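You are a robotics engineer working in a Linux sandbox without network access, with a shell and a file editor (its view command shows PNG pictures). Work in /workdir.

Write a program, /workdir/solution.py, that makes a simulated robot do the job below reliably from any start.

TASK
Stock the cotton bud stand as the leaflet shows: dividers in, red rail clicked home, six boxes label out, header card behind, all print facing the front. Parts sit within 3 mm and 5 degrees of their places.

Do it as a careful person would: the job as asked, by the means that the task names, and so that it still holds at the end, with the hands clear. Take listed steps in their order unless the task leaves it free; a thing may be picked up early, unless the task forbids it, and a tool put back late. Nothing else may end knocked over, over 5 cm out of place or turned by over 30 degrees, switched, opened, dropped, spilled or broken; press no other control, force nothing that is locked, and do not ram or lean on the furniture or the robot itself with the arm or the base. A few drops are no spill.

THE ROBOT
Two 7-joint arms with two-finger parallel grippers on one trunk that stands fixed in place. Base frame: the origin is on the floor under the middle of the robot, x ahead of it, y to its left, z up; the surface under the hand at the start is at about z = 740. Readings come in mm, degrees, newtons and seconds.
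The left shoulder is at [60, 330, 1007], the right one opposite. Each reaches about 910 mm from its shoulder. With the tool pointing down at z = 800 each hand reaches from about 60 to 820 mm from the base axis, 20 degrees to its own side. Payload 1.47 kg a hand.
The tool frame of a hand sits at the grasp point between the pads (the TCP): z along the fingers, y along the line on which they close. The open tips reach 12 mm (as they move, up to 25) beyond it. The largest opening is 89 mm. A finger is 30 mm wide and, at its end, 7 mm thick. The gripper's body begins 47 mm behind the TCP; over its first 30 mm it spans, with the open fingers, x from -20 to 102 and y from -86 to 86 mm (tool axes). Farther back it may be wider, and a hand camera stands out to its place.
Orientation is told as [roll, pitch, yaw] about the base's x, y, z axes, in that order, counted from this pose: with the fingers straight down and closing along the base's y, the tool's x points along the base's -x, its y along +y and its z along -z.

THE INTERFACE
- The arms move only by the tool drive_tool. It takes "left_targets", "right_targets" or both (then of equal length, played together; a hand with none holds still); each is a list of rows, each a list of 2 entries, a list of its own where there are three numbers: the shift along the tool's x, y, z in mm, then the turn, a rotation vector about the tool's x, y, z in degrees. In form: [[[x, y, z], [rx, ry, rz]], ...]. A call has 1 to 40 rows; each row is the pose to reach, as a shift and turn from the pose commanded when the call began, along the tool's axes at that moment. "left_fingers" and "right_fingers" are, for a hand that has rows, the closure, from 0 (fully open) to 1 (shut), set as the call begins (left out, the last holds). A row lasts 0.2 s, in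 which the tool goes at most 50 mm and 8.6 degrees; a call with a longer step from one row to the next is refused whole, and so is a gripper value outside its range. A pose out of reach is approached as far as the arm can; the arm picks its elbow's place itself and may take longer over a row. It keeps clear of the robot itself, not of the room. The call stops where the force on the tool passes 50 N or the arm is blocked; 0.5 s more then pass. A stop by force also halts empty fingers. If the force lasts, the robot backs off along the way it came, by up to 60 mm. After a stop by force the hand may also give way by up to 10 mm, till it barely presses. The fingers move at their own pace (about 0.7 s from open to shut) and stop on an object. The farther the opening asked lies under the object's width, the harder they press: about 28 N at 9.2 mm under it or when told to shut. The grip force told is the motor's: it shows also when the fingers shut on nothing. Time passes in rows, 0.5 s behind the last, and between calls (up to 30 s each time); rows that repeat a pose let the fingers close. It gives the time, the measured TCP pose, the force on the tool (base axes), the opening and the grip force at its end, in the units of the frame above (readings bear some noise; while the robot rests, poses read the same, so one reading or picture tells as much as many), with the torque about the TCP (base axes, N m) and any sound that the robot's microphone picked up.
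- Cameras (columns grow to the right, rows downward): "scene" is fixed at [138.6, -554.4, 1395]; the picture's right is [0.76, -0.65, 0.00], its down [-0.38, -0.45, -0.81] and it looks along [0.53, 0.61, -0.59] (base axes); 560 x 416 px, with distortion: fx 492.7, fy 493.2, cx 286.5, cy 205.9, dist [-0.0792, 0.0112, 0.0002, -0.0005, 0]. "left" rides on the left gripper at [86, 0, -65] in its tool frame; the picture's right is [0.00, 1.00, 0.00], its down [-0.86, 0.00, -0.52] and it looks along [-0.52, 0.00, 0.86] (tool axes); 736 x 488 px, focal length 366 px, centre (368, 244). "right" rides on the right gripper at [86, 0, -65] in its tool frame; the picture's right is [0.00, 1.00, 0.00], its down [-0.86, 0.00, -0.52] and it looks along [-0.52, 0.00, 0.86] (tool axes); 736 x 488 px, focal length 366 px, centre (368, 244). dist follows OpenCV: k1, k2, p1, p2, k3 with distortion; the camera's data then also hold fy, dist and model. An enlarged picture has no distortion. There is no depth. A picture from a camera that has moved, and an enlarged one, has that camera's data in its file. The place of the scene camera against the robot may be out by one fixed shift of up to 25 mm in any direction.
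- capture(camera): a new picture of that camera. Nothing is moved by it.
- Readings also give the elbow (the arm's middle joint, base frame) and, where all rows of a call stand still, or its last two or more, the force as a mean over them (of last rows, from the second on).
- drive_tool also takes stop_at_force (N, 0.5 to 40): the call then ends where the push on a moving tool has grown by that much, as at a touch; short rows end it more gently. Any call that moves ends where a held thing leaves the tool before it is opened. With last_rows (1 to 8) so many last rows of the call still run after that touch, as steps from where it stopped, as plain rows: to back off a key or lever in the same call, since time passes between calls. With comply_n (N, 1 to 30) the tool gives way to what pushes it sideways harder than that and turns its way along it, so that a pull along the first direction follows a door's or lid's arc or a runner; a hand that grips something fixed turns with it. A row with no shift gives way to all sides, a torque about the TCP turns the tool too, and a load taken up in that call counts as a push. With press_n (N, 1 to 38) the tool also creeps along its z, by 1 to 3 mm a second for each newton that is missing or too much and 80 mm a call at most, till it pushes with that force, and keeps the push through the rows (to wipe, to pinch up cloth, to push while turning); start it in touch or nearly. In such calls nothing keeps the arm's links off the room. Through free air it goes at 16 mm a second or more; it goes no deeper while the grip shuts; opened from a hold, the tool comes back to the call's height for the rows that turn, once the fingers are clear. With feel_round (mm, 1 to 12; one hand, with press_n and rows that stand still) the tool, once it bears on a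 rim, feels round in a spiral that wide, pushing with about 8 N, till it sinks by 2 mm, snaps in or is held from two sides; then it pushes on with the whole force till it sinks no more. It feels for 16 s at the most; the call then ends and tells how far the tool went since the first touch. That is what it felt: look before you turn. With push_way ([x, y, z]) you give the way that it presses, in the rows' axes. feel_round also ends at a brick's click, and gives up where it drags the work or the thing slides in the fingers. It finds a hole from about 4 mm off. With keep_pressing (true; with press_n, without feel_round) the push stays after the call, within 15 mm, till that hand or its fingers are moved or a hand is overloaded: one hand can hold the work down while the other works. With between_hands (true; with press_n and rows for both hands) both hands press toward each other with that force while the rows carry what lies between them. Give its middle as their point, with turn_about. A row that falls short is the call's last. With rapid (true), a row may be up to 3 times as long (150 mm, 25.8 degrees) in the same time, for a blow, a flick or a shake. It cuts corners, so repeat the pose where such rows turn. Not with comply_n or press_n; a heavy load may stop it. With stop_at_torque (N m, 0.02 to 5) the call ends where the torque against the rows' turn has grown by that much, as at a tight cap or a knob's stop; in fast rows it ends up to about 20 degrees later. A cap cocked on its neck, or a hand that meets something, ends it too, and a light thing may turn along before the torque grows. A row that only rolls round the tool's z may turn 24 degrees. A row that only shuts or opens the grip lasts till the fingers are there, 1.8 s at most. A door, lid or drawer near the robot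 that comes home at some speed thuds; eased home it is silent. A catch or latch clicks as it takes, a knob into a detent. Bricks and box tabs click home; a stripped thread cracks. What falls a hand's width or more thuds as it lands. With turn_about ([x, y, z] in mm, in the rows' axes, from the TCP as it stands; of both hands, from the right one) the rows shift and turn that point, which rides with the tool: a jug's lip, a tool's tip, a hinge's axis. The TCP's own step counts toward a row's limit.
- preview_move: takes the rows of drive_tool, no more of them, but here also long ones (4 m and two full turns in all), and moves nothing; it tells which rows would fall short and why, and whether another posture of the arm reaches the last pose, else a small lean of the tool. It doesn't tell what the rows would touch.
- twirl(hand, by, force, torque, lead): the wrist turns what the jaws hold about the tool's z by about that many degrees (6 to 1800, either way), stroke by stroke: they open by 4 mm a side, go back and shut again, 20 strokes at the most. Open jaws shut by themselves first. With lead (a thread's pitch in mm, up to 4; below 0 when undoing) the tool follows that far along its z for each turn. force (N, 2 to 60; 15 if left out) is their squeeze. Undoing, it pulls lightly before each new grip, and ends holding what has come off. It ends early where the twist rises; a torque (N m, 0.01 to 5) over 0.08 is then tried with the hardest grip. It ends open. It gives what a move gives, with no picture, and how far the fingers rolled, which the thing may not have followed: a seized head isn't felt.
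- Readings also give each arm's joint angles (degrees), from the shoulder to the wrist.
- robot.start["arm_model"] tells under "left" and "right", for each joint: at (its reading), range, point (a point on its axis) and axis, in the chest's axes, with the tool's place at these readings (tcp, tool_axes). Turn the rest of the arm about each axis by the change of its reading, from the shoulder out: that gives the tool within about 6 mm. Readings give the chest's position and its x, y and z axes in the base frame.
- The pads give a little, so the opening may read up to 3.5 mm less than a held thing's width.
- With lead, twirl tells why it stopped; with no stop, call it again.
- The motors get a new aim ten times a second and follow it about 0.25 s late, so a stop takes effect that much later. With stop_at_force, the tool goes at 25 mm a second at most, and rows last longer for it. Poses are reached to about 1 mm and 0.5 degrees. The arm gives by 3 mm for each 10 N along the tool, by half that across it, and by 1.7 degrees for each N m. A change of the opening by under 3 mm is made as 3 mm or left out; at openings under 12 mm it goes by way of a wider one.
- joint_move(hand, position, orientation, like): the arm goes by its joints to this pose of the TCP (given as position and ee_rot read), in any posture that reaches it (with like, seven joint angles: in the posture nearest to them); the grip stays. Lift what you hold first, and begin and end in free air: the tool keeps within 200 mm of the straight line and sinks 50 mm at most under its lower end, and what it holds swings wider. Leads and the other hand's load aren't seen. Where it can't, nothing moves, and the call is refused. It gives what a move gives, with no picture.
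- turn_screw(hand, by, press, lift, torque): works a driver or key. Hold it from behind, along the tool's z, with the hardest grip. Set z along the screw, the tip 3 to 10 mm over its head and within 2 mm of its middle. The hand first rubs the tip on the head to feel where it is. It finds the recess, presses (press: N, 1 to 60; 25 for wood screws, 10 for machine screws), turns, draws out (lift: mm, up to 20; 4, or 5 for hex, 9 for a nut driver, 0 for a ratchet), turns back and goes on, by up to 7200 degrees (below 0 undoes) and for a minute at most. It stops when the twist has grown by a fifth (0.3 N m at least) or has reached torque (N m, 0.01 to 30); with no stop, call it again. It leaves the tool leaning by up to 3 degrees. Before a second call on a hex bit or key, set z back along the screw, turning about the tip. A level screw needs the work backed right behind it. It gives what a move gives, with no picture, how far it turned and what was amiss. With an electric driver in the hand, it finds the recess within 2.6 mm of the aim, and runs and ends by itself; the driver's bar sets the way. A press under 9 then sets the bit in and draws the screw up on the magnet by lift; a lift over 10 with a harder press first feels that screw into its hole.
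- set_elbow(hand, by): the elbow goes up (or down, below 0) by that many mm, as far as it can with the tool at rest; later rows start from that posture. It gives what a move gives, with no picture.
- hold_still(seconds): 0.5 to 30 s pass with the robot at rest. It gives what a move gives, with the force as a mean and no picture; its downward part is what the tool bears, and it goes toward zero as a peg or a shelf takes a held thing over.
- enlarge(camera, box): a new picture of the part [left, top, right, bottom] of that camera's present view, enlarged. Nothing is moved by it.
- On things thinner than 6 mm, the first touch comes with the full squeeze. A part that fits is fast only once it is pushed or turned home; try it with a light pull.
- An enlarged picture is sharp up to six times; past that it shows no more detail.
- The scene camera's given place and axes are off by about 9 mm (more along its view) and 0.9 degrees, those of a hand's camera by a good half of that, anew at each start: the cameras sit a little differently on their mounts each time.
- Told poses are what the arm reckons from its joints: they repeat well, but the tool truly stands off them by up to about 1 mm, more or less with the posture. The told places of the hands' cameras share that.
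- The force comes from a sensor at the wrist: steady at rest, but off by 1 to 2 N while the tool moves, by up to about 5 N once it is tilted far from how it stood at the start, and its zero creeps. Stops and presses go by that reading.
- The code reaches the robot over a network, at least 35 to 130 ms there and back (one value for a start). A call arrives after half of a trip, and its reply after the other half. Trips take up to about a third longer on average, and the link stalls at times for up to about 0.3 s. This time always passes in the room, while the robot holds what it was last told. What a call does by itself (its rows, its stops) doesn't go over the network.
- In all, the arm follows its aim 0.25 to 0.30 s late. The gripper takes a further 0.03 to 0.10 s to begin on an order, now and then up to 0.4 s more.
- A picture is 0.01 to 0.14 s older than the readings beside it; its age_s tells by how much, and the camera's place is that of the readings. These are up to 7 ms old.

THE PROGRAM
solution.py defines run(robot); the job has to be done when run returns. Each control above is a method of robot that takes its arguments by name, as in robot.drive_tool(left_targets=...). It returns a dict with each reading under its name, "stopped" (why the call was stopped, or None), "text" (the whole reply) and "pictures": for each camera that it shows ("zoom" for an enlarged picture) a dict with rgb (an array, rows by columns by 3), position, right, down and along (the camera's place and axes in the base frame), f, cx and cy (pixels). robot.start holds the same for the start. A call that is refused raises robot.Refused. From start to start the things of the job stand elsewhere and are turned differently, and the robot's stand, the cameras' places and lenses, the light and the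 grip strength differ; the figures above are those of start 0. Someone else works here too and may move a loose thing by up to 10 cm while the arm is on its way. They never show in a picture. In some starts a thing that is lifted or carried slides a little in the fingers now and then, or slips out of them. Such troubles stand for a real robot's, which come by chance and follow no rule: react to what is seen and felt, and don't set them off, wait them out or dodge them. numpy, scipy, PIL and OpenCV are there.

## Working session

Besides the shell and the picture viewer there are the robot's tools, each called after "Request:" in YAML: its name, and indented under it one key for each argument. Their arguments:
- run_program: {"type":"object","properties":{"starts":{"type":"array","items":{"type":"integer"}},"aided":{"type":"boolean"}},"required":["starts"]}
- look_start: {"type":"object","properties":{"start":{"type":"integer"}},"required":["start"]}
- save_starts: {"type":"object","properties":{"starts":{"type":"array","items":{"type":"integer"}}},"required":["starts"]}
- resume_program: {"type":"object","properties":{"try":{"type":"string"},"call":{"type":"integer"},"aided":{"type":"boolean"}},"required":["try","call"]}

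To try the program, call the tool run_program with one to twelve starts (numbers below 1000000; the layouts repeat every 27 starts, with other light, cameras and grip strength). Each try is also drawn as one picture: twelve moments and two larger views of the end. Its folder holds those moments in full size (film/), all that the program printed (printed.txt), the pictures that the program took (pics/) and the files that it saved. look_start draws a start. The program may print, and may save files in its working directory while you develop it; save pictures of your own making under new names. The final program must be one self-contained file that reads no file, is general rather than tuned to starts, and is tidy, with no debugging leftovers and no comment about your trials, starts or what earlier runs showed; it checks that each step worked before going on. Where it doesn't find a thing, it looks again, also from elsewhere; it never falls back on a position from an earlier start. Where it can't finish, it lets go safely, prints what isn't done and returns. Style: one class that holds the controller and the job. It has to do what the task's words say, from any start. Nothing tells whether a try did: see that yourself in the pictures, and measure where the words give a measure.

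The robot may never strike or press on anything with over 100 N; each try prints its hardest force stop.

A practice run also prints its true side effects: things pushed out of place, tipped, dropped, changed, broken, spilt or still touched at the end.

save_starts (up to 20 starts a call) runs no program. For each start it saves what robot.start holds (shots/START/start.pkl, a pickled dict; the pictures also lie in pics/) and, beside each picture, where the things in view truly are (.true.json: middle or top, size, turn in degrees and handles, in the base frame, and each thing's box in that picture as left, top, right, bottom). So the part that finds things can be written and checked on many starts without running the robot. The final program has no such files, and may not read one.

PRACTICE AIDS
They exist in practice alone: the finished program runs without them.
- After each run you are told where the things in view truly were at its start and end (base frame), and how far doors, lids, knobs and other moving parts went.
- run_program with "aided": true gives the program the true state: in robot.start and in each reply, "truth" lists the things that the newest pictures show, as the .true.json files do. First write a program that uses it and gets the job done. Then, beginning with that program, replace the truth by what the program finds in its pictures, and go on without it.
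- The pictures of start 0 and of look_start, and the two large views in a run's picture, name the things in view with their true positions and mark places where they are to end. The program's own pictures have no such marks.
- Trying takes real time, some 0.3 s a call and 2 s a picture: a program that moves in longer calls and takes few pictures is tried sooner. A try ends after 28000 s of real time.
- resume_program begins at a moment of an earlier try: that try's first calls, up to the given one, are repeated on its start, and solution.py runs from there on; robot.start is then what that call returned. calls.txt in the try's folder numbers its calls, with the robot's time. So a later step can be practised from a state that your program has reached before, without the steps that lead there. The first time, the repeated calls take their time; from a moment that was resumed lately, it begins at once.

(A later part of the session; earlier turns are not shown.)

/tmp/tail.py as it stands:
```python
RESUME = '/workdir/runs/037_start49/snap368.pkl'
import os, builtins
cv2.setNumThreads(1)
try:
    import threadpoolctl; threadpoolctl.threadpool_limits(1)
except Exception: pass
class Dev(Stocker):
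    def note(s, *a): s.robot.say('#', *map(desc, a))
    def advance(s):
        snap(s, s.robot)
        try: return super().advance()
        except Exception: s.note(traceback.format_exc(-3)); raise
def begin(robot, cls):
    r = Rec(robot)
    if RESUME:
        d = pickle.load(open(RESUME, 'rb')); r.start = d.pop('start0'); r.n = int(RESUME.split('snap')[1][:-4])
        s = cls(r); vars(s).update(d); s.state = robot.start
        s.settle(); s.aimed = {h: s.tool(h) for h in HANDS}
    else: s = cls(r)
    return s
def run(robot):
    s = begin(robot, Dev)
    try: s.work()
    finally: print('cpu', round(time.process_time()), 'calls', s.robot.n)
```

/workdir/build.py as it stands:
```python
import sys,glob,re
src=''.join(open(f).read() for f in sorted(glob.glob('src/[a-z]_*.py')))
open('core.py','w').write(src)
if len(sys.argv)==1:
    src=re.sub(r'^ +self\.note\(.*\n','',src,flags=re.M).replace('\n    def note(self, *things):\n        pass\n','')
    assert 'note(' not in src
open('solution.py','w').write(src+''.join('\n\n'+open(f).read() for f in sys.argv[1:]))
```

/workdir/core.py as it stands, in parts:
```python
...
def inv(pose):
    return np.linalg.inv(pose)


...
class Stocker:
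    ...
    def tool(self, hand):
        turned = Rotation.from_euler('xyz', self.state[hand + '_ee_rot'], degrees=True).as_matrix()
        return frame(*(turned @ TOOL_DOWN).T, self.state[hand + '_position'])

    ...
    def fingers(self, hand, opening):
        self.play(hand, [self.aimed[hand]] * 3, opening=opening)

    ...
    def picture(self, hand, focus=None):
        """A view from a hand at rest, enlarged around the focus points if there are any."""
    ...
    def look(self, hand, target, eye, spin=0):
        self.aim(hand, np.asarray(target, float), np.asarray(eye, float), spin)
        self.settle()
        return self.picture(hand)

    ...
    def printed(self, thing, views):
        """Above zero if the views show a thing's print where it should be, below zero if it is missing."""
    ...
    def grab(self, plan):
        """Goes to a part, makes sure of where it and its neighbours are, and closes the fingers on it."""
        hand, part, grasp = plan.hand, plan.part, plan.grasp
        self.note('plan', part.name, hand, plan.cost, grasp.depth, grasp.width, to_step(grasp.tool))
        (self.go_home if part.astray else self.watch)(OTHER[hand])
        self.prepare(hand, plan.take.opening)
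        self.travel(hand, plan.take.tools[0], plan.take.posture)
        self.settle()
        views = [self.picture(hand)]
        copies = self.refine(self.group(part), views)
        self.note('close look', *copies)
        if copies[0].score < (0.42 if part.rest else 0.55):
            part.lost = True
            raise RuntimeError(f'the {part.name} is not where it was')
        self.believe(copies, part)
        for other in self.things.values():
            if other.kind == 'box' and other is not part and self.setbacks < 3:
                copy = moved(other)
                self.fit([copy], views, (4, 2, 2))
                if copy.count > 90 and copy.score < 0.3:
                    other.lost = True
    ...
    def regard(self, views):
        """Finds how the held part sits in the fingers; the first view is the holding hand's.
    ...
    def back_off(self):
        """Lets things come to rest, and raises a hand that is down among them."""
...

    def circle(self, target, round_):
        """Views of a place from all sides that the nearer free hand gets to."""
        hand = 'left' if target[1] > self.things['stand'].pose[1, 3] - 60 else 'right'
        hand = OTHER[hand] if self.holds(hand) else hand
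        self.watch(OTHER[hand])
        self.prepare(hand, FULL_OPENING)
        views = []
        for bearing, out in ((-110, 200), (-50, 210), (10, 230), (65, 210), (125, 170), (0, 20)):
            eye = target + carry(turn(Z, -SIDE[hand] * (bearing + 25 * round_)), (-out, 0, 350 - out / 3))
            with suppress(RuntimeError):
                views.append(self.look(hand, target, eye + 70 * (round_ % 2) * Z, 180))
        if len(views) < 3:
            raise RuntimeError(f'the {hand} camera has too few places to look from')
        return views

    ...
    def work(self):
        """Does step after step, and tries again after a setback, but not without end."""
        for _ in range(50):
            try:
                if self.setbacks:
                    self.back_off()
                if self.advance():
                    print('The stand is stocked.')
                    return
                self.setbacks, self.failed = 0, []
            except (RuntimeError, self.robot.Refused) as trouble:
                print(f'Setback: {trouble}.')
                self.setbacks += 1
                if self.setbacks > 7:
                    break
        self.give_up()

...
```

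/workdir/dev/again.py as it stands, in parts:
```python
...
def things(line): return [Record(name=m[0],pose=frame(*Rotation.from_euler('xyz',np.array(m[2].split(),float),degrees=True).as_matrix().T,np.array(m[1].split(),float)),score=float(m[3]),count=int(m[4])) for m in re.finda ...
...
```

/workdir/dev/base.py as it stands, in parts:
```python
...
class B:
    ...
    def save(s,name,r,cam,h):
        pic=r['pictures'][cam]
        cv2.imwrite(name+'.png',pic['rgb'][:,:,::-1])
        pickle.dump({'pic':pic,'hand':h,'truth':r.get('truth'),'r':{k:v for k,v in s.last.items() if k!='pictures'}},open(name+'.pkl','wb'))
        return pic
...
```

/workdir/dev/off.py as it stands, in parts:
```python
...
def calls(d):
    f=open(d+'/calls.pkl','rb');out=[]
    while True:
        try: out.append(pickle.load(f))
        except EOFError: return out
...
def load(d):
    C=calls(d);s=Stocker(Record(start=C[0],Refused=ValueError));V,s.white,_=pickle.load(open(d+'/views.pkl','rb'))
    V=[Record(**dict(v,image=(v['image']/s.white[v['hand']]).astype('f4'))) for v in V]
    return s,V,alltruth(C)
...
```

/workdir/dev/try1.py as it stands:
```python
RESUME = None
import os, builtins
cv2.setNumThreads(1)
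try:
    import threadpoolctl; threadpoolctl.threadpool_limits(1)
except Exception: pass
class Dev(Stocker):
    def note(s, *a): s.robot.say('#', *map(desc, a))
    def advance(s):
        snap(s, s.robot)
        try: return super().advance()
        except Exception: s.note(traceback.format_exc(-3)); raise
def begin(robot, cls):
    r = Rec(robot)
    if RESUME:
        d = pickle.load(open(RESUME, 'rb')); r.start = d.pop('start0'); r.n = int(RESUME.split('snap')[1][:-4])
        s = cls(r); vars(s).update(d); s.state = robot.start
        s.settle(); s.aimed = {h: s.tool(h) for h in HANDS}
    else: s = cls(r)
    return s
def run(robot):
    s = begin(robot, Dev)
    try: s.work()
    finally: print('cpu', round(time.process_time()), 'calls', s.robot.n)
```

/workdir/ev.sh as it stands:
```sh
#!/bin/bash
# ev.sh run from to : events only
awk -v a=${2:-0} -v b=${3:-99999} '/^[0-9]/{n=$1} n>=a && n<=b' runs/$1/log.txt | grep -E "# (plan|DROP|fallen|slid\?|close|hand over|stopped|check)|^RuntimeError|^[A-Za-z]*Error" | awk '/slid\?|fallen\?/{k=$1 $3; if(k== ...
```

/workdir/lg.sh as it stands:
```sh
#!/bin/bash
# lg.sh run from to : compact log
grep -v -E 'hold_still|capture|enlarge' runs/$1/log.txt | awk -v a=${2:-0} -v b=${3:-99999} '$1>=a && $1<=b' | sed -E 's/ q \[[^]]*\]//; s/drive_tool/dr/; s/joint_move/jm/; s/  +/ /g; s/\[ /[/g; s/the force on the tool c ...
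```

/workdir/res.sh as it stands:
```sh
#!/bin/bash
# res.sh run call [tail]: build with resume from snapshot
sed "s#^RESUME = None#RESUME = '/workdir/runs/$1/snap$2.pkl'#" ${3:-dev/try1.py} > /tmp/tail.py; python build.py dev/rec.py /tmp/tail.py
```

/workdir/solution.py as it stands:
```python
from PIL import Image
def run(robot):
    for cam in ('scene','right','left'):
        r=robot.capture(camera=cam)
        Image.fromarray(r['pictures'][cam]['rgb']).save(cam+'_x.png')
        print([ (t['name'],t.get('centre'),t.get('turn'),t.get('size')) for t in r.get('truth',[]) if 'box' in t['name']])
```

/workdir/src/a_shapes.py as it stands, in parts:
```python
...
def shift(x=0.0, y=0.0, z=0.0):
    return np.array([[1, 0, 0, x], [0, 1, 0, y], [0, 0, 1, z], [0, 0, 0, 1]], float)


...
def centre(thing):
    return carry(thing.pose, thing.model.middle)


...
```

```bash
cd /workdir && python - <<'E'
import glob,re,numpy as np
np.set_printoptions(precision=2,suppress=True)
rows={k:[] for k in range(7)}
for d in sorted(glob.glob('runs/04[689]_*')):
    L=[l for l in open(d+'/log.txt') if '# check' in l]
    if 'stocked' not in open(d+'/printed.txt').read(): continue
    for k,l in enumerate(L[-7:]):
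        v=np.array(re.findall(r'\] \[([^]]*)\] [-\d.]+\s*$',l)[0].split(),float);rows[k].append(v)
for k,r in rows.items():
    r=np.array(r);print(k,len(r),'mean',r.mean(0),'sd',r.std(0),'min',r[:,:2].min(0),'max',r[:,:2].max(0),'maxnorm',np.linalg.norm(r[:,:2],axis=1).max().round(2))
E
python -m dev.final runs/04[689]_* | grep -v '^135\|^116' | python -c "
import sys,re,numpy as np
np.set_printoptions(precision=2,suppress=True)
A=np.array([[list(map(int,m)) for m in re.findall(r'\((-?\d+),(-?\d+),(-?\d+)',l)] for l in sys.stdin if '?' not in l]);print(A.shape);print(np.c_[A.mean(0),A.std(0)])"; ls start0/pics; python - <<'E'
import json,glob
print(glob.glob('/workdir/start0/pics/*.json'))
E
```

```text
0 34 mean [ 0.12  0.35  0.62  0.02 -0.    0.07] sd [0.26 0.4  0.23 0.24 0.07 0.15] min [-0.61 -1.02] max [0.6  1.02] maxnorm 1.07
1 34 mean [ 0.27  0.46  0.37 -0.08  0.05  0.12] sd [0.28 0.34 0.16 0.14 0.07 0.18] min [-0.29 -0.55] max [0.68 1.06] maxnorm 1.24
2 34 mean [ 0.    0.21  0.74  0.05 -0.05  0.11] sd [0.39 0.48 0.15 0.1  0.09 0.19] min [-0.72 -1.24] max [0.97 1.35] maxnorm 1.39
3 34 mean [ 0.14 -0.87  0.77 -0.12 -0.09  0.04] sd [0.39 0.81 0.13 0.29 0.09 0.15] min [-0.67 -1.94] max [1.13 0.53] maxnorm 2.03
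4 34 mean [ 0.1  -0.97  0.79  0.14  0.03 -0.09] sd [0.49 0.64 0.12 0.14 0.07 0.37] min [-0.8  -1.89] max [1.42 0.31] maxnorm 1.89
5 34 mean [-0.05 -1.12  0.8  -0.1  -0.09  0.04] sd [0.26 0.86 0.24 0.16 0.09 0.11] min [-0.83 -2.08] max [0.48 0.86] maxnorm 2.13
6 34 mean [ 0.11  0.02 -0.69  0.09  0.28  0.14] sd [0.33 0.15 0.32 0.84 0.12 0.04] min [-0.67 -0.26] max [0.78 0.22] maxnorm 0.8
(34, 10, 3)
[[-0.21  0.38  0.29  0.4   0.77  0.46]
 [-0.26  0.47  0.18  0.56  0.74  0.38]
 [-0.03  0.09  0.    0.66  0.28  0.  ]
 [-0.35 -0.09  0.    0.68  0.78  0.  ]
 [ 0.    0.09  0.    0.73  0.7   0.  ]
 [-0.47 -0.12  0.    0.65  0.96  0.  ]
 [-0.21 -0.56  0.    0.8   0.91  0.  ]
 [ 0.15 -0.88  0.    0.77  0.9   0.  ]
 [-0.59 -0.94  0.    0.55  1.11  0.  ]
 [ 0.06 -0.35  0.    0.87  1.57  0.  ]]
000_left.json
000_left.png
000_right.json
000_right.png
000_scene.json
000_scene.png
['/workdir/start0/pics/000_left.json', '/workdir/start0/pics/000_scene.json', '/workdir/start0/pics/000_right.json']
```

View /workdir/start0/pics/000_right.png

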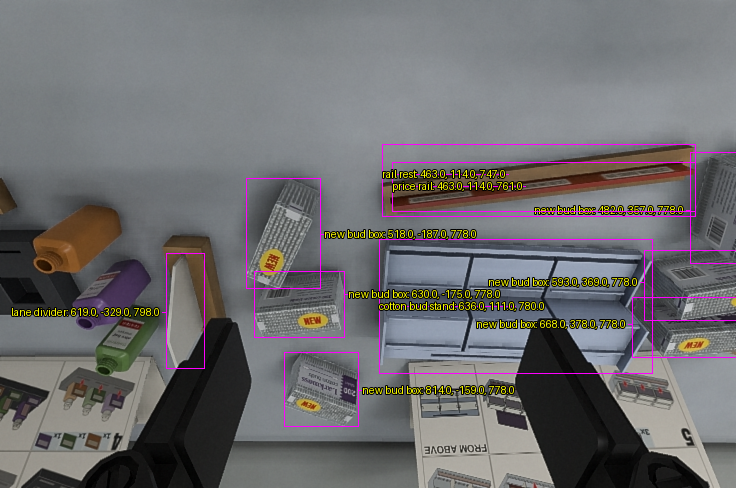

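```bash
cd /workdir && export OMP_NUM_THREADS=1 OPENBLAS_NUM_THREADS=1 && cat > t6.py <<'E'
from dev.again import *
rows=[]
for d in sorted(glob.glob('runs/04[2-9]_*')):
    try: L=open(d+'/log.txt').read().split('\n')
    except Exception: continue
    for i,l in enumerate(L):
        if '# close look' in l:
            T=things(l)
            if len(T)<2: continue
            w=sum(t.score*t.count for t in T)/max(sum(t.count for t in T),1)
            if T[0].score<0.56 or w<0.6:
                nxt=[things(m) for m in L[i+1:i+80] if '# slid?' in m and things(m)[0].name==T[0].name][:1]
                mv=np.linalg.norm((nxt[0][0].pose-T[0].pose)[:3,3]).round(0) if nxt and T[0].score<0.42 else None
                print(d[5:],l.split()[0],T[0].name,[(t.score,t.count) for t in T],round(w,2),mv)
            rows.append(w)
print(len(rows))
E
python t6.py
```

```text
043_start75 66 right divider [(0.36, 97), (0.9, 82)] 0.61 0.0
043_start77 407 card [(0.1, 44), (0.06, 43)] 0.08 106.0
043_start85 91 card [(0.51, 64), (0.92, 57), (0.94, 121)] 0.82 None
044_start75 425 card [(0.52, 39), (0.9, 53)] 0.74 None
044_start77 89 card [(0.55, 64), (0.92, 56), (0.9, 102)] 0.8 None
044_start88 108 left divider [(0.14, 80), (0.78, 32), (0.74, 22)] 0.39 4.0
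045_start97 231 rail [(0.21, 77), (0.11, 42)] 0.17 213.0
046_start114 107 left divider [(0.19, 70), (0.76, 29), (0.77, 21)] 0.43 3.0
047_start102 1445 card [(0.41, 36), (0.88, 47)] 0.68 2.0
047_start102 1480 card [(0.41, 36), (0.87, 47)] 0.67 2.0
047_start102 1515 card [(0.44, 36), (0.88, 46)] 0.69 None
048_start122 108 left divider [(0.3, 79), (0.85, 29), (0.73, 21)] 0.49 0.0
048_start125 104 left divider [(0.25, 75), (0.84, 27), (0.12, 21)] 0.36 2.0
048_start126 107 left divider [(0.26, 87), (0.86, 32), (0.74, 22)] 0.47 1.0
048_start126 447 card [(0.39, 94), (0.84, 33)] 0.51 1.0
048_start131 90 card [(0.54, 62), (0.9, 56), (0.89, 102)] 0.79 None
048_start131 488 card [(0.23, 79), (0.81, 31)] 0.39 3.0
049_start137 106 left divider [(0.4, 73), (0.73, 32), (0.21, 23)] 0.45 8.0
049_start139 92 card [(0.4, 65), (0.91, 59), (0.93, 101)] 0.77 2.0
049_start139 120 card [(0.5, 65), (0.92, 56), (0.92, 121)] 0.81 None
412
```

```bash
cd /workdir && python - <<'E'
from dev.sub import *
sub('f','''        """Goes to a part, makes sure of where it and its neighbours are, and closes the fingers on it."""
''','''        """Goes to a part, makes sure of where it and its neighbours are, and closes the fingers on it.

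        A plate seen edge on may hardly show; at every other try it is enough that its rest does.
        """
''')
sub('f','''        if copies[0].score < (0.42 if part.rest else 0.55):
''','''        rest_shows = self.setbacks % 2 and any(copy.name == part.rest and copy.score > 0.7 for copy in copies)
        if copies[0].score < (0.42 if part.rest else 0.55) and not rest_shows:
''')
sub('g','''    def circle(self, target, round_):
''','''    def examine(self):
        """Looks with both hands at the held part, which may have slid far in the fingers."""
        hand, middle = self.held.hand, centre(self.held.part)
        other = OTHER[hand]
        aside = self.look(other, middle, middle + (-130, 280 * SIDE[other], 150), 180)
        self.regard([self.picture(hand), aside])

    def circle(self, target, round_):
''')
sub('h','''                if self.setbacks:
                    self.back_off()
''','''                if self.setbacks:
                    self.back_off()
                if self.setbacks and self.held:
                    with suppress(RuntimeError):
                        self.examine()
''')
E
ls runs/049_start135/snap*; ./res.sh 049_start135 320
```

```text
runs/049_start135/snap0.pkl
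runs/049_start135/snap139.pkl
runs/049_start135/snap182.pkl
runs/049_start135/snap212.pkl
runs/049_start135/snap238.pkl
runs/049_start135/snap265.pkl
runs/049_start135/snap279.pkl
runs/049_start135/snap320.pkl
runs/049_start135/snap325.pkl
runs/049_start135/snap329.pkl
runs/049_start135/snap333.pkl
runs/049_start135/snap337.pkl
runs/049_start135/snap340.pkl
runs/049_start135/snap47.pkl
runs/049_start135/snap82.pkl
```

Request:
resume_program:
  try: "049_start135"
  call: 320
  aided: true

```text
start 135: the program ran to its end; ended at 1103 s after 218 calls; force stops 0; side effects: none; picture: runs/051_start135/film.png
truly, at the start (base frame, mm): cotton bud stand middle [636.0, 110.0, 780.0], turned -93.0 degrees; lane divider middle [631.0, 505.0, 798.0], turned -17.0 degrees; lane divider middle [619.0, -329.0, 798.0], turned -3.0 degrees; header card middle [643.0, 544.0, 841.0], turned -17.0 degrees; new bud box middle [482.0, 357.0, 778.0], turned -167.0 degrees; new bud box middle [593.0, 369.0, 778.0], turned 103.0 degrees; new bud box middle [668.0, 378.0, 778.0], turned -84.0 degrees; new bud box middle [518.0, -187.0, 778.0], turned -27.0 degrees; new bud box middle [630.0, -176.0, 778.0], turned 98.0 degrees; new bud box middle [814.0, -159.0, 778.0], turned -120.0 degrees; price rail middle [463.0, 114.0, 761.0], turned -82.0 degrees; large wash carton middle [400.0, 778.0, 807.0], turned -96.0 degrees; price card middle [290.0, 780.0, 776.0], turned 180.0 degrees; price card rest middle [290.0, 780.0, 751.0], turned -180.0 degrees; small cream carton middle [500.0, 780.0, 785.0], turned -177.0 degrees; rail rest middle [463.0, 114.0, 747.0], turned -82.0 degrees
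truly, at the end (base frame, mm): cotton bud stand middle [636.0, 110.0, 780.0], turned -93.0 degrees; lane divider middle [637.0, 168.0, 799.0], turned -3.0 degrees; lane divider middle [632.0, 54.0, 799.0], turned -3.0 degrees; header card middle [706.0, 107.0, 871.0], turned -93.0 degrees; new bud box middle [667.0, 225.0, 844.0], turned -92.0 degrees; new bud box middle [599.0, 227.0, 796.0], turned -93.0 degrees; new bud box middle [661.0, 109.0, 844.0], turned -92.0 degrees; new bud box middle [656.0, -5.0, 844.0], turned -93.0 degrees; new bud box middle [592.0, 113.0, 796.0], turned -94.0 degrees; new bud box middle [588.0, -3.0, 796.0], turned -93.0 degrees; price rail middle [566.0, 114.0, 762.0], turned -93.0 degrees; almond tester middle [520.0, -435.0, 792.0], turned -10.0 degrees; wild fig tester middle [605.0, -425.0, 792.0], turned -78.0 degrees
Setback: the box 6 slipped out of the fingers.
The stand is stocked.
cpu 55 calls 538
```

```bash
cd /workdir && W=200 ./lg.sh 051_start135 320 345 | head -40; ./ev.sh 051_start135 320 420
```

```text
323 dr right t 637.5 [368.4, -99.1, 931.9] [-0.1, -45.5, 177.5] F [0.8, 0.5, 0.1] w 75.9 18.7 
324 jm left t 639.8 [357.9, 179.9, 1128.4] [18.2, -8.2, -124.4] F [1.4, -0.8, 0.0] w 88.8 0.0 
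325 jm left t 642.1 [277.8, 83.8, 1091.6] [-8.4, -37.8, -56.7] F [1.2, -0.4, 0.4] w 88.8 0.0 
328 # measured [stand [636.5 110.9 740. ] [0.2 0.1 -92.6] s=0.99 n=2959] [box 6 [358.6 -136.4 935.5] [-65.9 89.6 21.3] s=0.80 n=310] [-0.03 -0.65 0.23 0.26 -0.08 -0.73]
329 dr right t 645.9 [359.1, -89.2, 878.7] [0.5, -45.3, -152.4] F [0.9, 0.3, 1.2] w 70.7 0.0 stopped in row 6 (right hand): the held thing left the tool; the comma ['heard: thud']
329 # Traceback (most recent call last):
331 dr right t 651.1 [358.8, -88.8, 939.0] [0.5, -45.2, -152.5] F [0.8, 0.4, 0.8] w 70.7 0.1 
332 jm left t 653.3 [431.6, 333.7, 1051.0] [-16.3, -28.8, -27.6] F [0.9, -0.5, 0.2] w 88.8 0.0 
333 dr right t 654.8 [358.8, -88.8, 938.7] [0.5, -45.3, -152.5] F [0.7, 0.4, 0.9] w 88.8 0.0 
334 jm right t 657.4 [438.0, 13.1, 1005.0] [-29.3, 4.6, -59.7] F [1.0, 0.2, 0.7] w 88.8 0.1 
337 jm right t 660.4 [298.8, 40.7, 1004.2] [-30.6, 3.8, 0.3] F [0.7, 0.3, 0.9] w 88.8 0.2 
340 jm right t 663.2 [252.8, -28.0, 1041.9] [-20.8, -3.5, 14.5] F [1.0, 0.2, 1.0] w 88.8 0.0 
341 jm right t 664.6 [213.7, -97.1, 1016.0] [-12.9, -12.4, 28.7] F [0.6, 0.2, 1.0] w 88.8 0.1 
344 jm right t 669.5 [264.1, -149.3, 1008.7] [1.3, 0.3, -141.9] F [0.4, 0.3, 0.8] w 88.8 0.2 
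345 jm right t 673.0 [314.6, -204.4, 1019.1] [11.0, -9.6, 48.2] F [0.5, 0.3, 1.1] w 88.8 0.1 
!! the box 6 slipped out of the fingers
354 # slid? [box 6 [252.4 -63.9 740. ] [-0.1 0.1 -147.9] s=0.28 n=1345]
354 # fallen? [box 6 [265. -80.4 762.1] [-90.5 0.1 35. ] s=0.85 n=1276]
354 # plan box 6 right 8.85 34 76 [3.58 -6.21 38. -87.75 -23.51 23.51]
360 # close look [box 6 [265.4 -80. 762.4] [-90.6 0. 35.1] s=0.75 n=199]
371 # plan box 6 right 7.21 18 43 [19.48 0. 80.67 0. -150. 0. ]
378 # close look [box 6 [359.5 15.5 793.5] [74.1 -90. 14.7] s=0.62 n=120]
398 # stopped 1.45 [-0.05 1.44 5.19 10.23 -0.14 0.03]
403 # check [box 6 [591.7 112.3 758.9] [0.1 -0.2 -93.7] s=0.85 n=374] [0.24 -0.88 0.42 -0.15 -0.12 -0.9 ] 3.0
403 # plan box 5 left 4.02 26 43 [0. 0. 73.44 180. 0. 0. ]
411 # close look [box 5 [593.6 368.3 740.6] [0.2 -0. 102.7] s=0.96 n=161]
```

```bash
cd /workdir && grep -E "^32[0-9] " runs/051_start135/log.txt | cut -c1-250; ls runs/051_start135/pics | head -8; python - <<'E'
import pickle,numpy as np
from PIL import Image
f=open('runs/051_start135/calls.pkl','rb');L=[]
try:
    while len(L)<10: L.append(pickle.load(f))
except EOFError: pass
ims=[]
print(L[0]['right_position'],L[0]['right_grip_force'])
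for c in L[1:]:
    if c[0]=='capture':
        print([(t['centre'],t['tilt']) for t in c[2]['truth'] if 'box' in t['name'] and t['centre'][0]<450]);ims+=[p['rgb'] for p in c[2]['pictures'].values()]
Image.fromarray(np.hstack(ims)).save('m.png')
E
```

```text
321   hold_still 
322   hold_still 
323   drive_tool right t 637.5 [368.4, -99.1, 931.9] [-0.1, -45.5, 177.5] q [30, 19, -6, 103, 20, 101, 22] F [0.8, 0.5, 0.1] w 75.9 18.7  
324   joint_move left t 639.8 [357.9, 179.9, 1128.4] [18.2, -8.2, -124.4] q [17, -41, 1, 131, 14, 75, 73] F [1.4, -0.8, 0.0] w 88.8 0.0  
325   joint_move left t 642.1 [277.8, 83.8, 1091.6] [-8.4, -37.8, -56.7] q [36, -58, 1, 154, 26, 54, 147] F [1.2, -0.4, 0.4] w 88.8 0.0  
326   hold_still 
327   capture left
328   capture right
328 # measured [stand [636.5 110.9 740. ] [  0.2   0.1 -92.6] s=0.99 n=2959] [box 6 [ 358.6 -136.4  935.5] [-65.9  89.6  21.3] s=0.80 n=310] [-0.03 -0.65  0.23  0.26 -0.08 -0.73]
329   drive_tool right t 645.9 [359.1, -89.2, 878.7] [0.5, -45.3, -152.4] q [35, 27, 0, 99, 5, 99, 6] F [0.9, 0.3, 1.2] w 70.7 0.0 stopped in row 6 (right hand): the held thing left the tool; the comma ['heard: thud']
329 # Traceback (most recent call last):
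371_left.json
371_left.png
372_right.json
372_right.png
381_right.json
381_right.png
384_right.json
384_right.png
[368.8, -99.0, 871.8] 18.9
[([360.0, -99.0, 935.0], 90)]
[([360.0, -99.0, 935.0], 90)]
```

View /workdir/m.png

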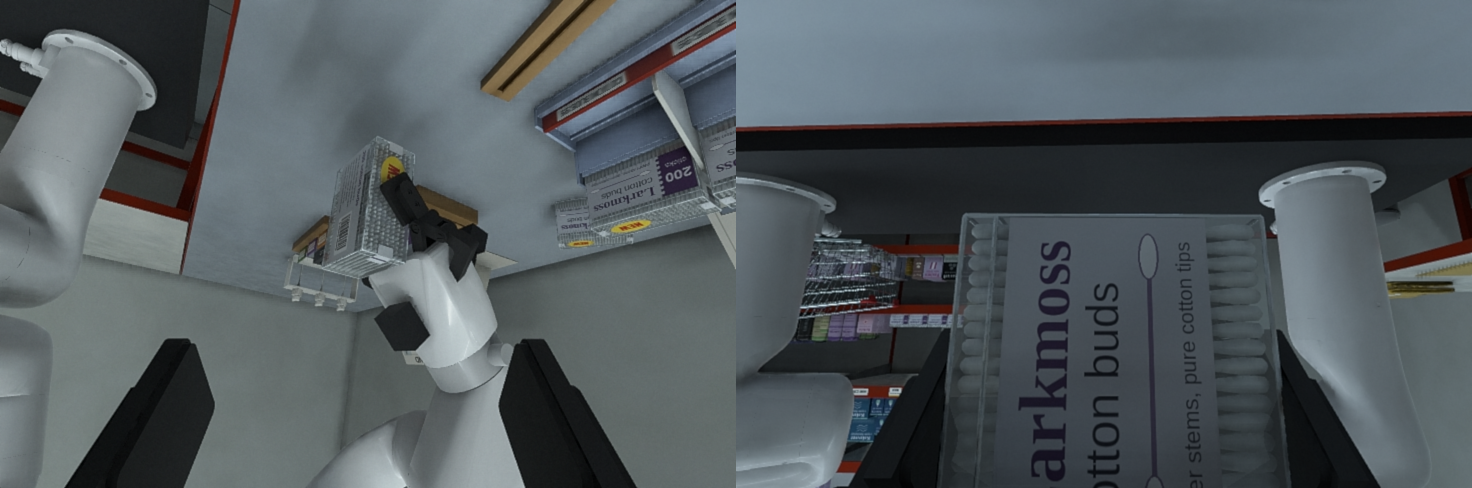

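Request:
resume_program:
  try: "049_start135"
  call: 316
  aided: true

```text
start 135: the program ran to its end; ended at 994 s after 174 calls; force stops 0; side effects: none; picture: runs/052_start135/film.png
truly, at the start (base frame, mm): cotton bud stand middle [636.0, 110.0, 780.0], turned -93.0 degrees; lane divider middle [631.0, 505.0, 798.0], turned -17.0 degrees; lane divider middle [619.0, -329.0, 798.0], turned -3.0 degrees; header card middle [643.0, 544.0, 841.0], turned -17.0 degrees; new bud box middle [482.0, 357.0, 778.0], turned -167.0 degrees; new bud box middle [593.0, 369.0, 778.0], turned 103.0 degrees; new bud box middle [668.0, 378.0, 778.0], turned -84.0 degrees; new bud box middle [518.0, -187.0, 778.0], turned -27.0 degrees; new bud box middle [630.0, -176.0, 778.0], turned 98.0 degrees; new bud box middle [814.0, -159.0, 778.0], turned -120.0 degrees; price rail middle [463.0, 114.0, 761.0], turned -82.0 degrees; large wash carton middle [400.0, 778.0, 807.0], turned -96.0 degrees; price card middle [290.0, 780.0, 776.0], turned 180.0 degrees; price card rest middle [290.0, 780.0, 751.0], turned -180.0 degrees; small cream carton middle [500.0, 780.0, 785.0], turned -177.0 degrees; rail rest middle [463.0, 114.0, 747.0], turned -82.0 degrees
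truly, at the end (base frame, mm): cotton bud stand middle [636.0, 110.0, 780.0], turned -93.0 degrees; lane divider middle [637.0, 168.0, 799.0], turned -3.0 degrees; lane divider middle [632.0, 54.0, 799.0], turned -3.0 degrees; header card middle [708.0, 106.0, 871.0], turned -93.0 degrees; new bud box middle [667.0, 225.0, 844.0], turned -92.0 degrees; new bud box middle [599.0, 228.0, 796.0], turned -93.0 degrees; new bud box middle [661.0, 109.0, 844.0], turned -92.0 degrees; new bud box middle [656.0, -5.0, 844.0], turned -93.0 degrees; new bud box middle [593.0, 113.0, 796.0], turned -93.0 degrees; new bud box middle [588.0, -2.0, 796.0], turned -93.0 degrees; price rail middle [566.0, 114.0, 762.0], turned -93.0 degrees; almond tester middle [520.0, -435.0, 792.0], turned -10.0 degrees; wild fig tester middle [605.0, -425.0, 792.0], turned -78.0 degrees
The stand is stocked.
cpu 48 calls 494
```

```bash
cd /workdir && W=200 ./lg.sh 052_start135 320 340 | head -40; ./ev.sh 052_start135 320 400
```

```text
323 dr right t 628.8 [369.7, -70.7, 903.8] [-0.1, -45.0, 177.5] F [0.6, 0.3, 0.0] w 75.9 18.7 
324 jm left t 632.4 [280.7, 113.1, 1063.8] [-10.0, -37.6, -55.0] F [0.8, -0.4, 0.3] w 88.8 0.0 
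327 # measured [stand [636.5 110.9 740. ] [0.2 0.1 -92.6] s=0.99 n=2959] [box 6 [359.1 -108.1 907.3] [-73. 89.3 14. ] s=0.81 n=310] [0.2 0.11 0.04 0.4 -0.12 -0.63]
328 dr right t 637.2 [365.0, -32.2, 843.3] [0.2, -45.8, -122.4] F [0.9, 0.4, 0.0] w 75.9 18.8 
329 dr right t 639.2 [364.8, -32.2, 811.5] [0.2, -45.7, -122.3] F [1.1, 0.4, 0.1] w 75.9 19.1 
330 dr right t 642.5 [364.6, -32.4, 790.1] [0.2, -45.7, -122.2] F [1.0, 0.3, 1.2] w 75.9 18.9 stopped in row 13 (right hand): TOUCH
331 dr right t 644.0 [364.6, -32.4, 790.1] [0.2, -45.7, -122.2] F [1.0, 0.3, 0.9] w 88.3 0.0 
332 dr right t 647.2 [387.7, 4.9, 832.6] [0.1, -45.7, -122.2] F [0.9, 0.3, 0.8] w 88.3 0.1 
332 # plan box 6 right 3.62 42 43 [-12.22 0. 62.83 166.3 0. 68.88]
333 dr left t 652.1 [266.2, 139.5, 1064.2] [-10.0, -37.6, -55.1] F [1.3, -0.8, 0.1] w 88.8 0.0 
334 jm left t 655.6 [399.8, 330.3, 1160.3] [0.1, -0.1, 179.9] F [0.2, -0.6, 0.2] w 88.8 0.0 
335 dr right t 657.1 [387.8, 4.8, 832.9] [0.2, -45.7, -122.2] F [0.9, 0.2, 0.8] w 65.1 0.0 
336 dr right t 659.7 [377.9, 46.4, 832.4] [0.1, -45.7, -122.2] F [0.9, 0.1, 0.9] w 65.1 0.1 
337 jm right t 661.2 [334.3, 43.2, 855.4] [6.1, -42.7, -84.4] F [0.5, 0.1, 0.6] w 65.1 0.0 
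338 jm right t 663.0 [267.8, 19.3, 860.6] [0.3, -45.0, -32.8] F [0.5, 0.1, 0.7] w 65.1 0.0 
339 dr right t 664.8 [292.1, 3.1, 860.6] [0.4, -45.0, -33.0] F [0.7, 0.1, 1.0] w 65.1 0.1 
332 # plan box 6 right 3.62 42 43 [-12.22 0. 62.83 166.3 0. 68.88]
341 # close look [box 6 [391.4 -58.1 793.7] [90.5 89.9 -120.9] s=0.86 n=120]
353 # plan box 6 right 3.81 18 43 [0. 0. 81.44 0. 180. 0. ]
361 # close look [box 6 [359.4 -40.3 740.6] [-0. 0. -92.7] s=0.92 n=161]
379 # stopped 1.04 [-0.21 0.82 4.08 8.26 0.13 -0.04]
384 # check [box 6 [592.7 113.5 759. ] [-0.2 -0.1 -92.8] s=0.86 n=349] [-0.16 0.05 0.79 -0.47 -0.12 -0.06] 2.69
384 # plan box 5 left 4.02 26 43 [0. 0. 73.44 0. 180. 0. ]
393 # close look [box 5 [593.6 368.5 740.6] [0.1 0.1 102.8] s=0.95 n=161]
```

```bash
cd /workdir && cat > dev/slid.py <<'E'
class Slid(Dev):
    def lift(s, plan):
        super().lift(plan)
        rng = np.random.default_rng(int(abs(s.robot.start['left_position'][0]) * 10) + s.robot.n)
        if s.held and rng.random() < 0.5:
            d = rng.uniform(25, 45); tool = s.tool(s.held.hand)
            s.held.part.pose = shift(z=d) @ s.held.part.pose
            s.held.grasp = Record(**dict(vars(s.held.grasp), tool=inv(s.held.part.pose) @ tool))
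            s.note('DROP belief', s.held.part.name, d)
def run(robot):
    s = begin(robot, Slid)
    try: s.work()
    finally: print('cpu', round(time.process_time()), 'calls', s.robot.n)
E
python build.py dev/rec.py dev/try1.py dev/slid.py
```

```text
(no output)
```

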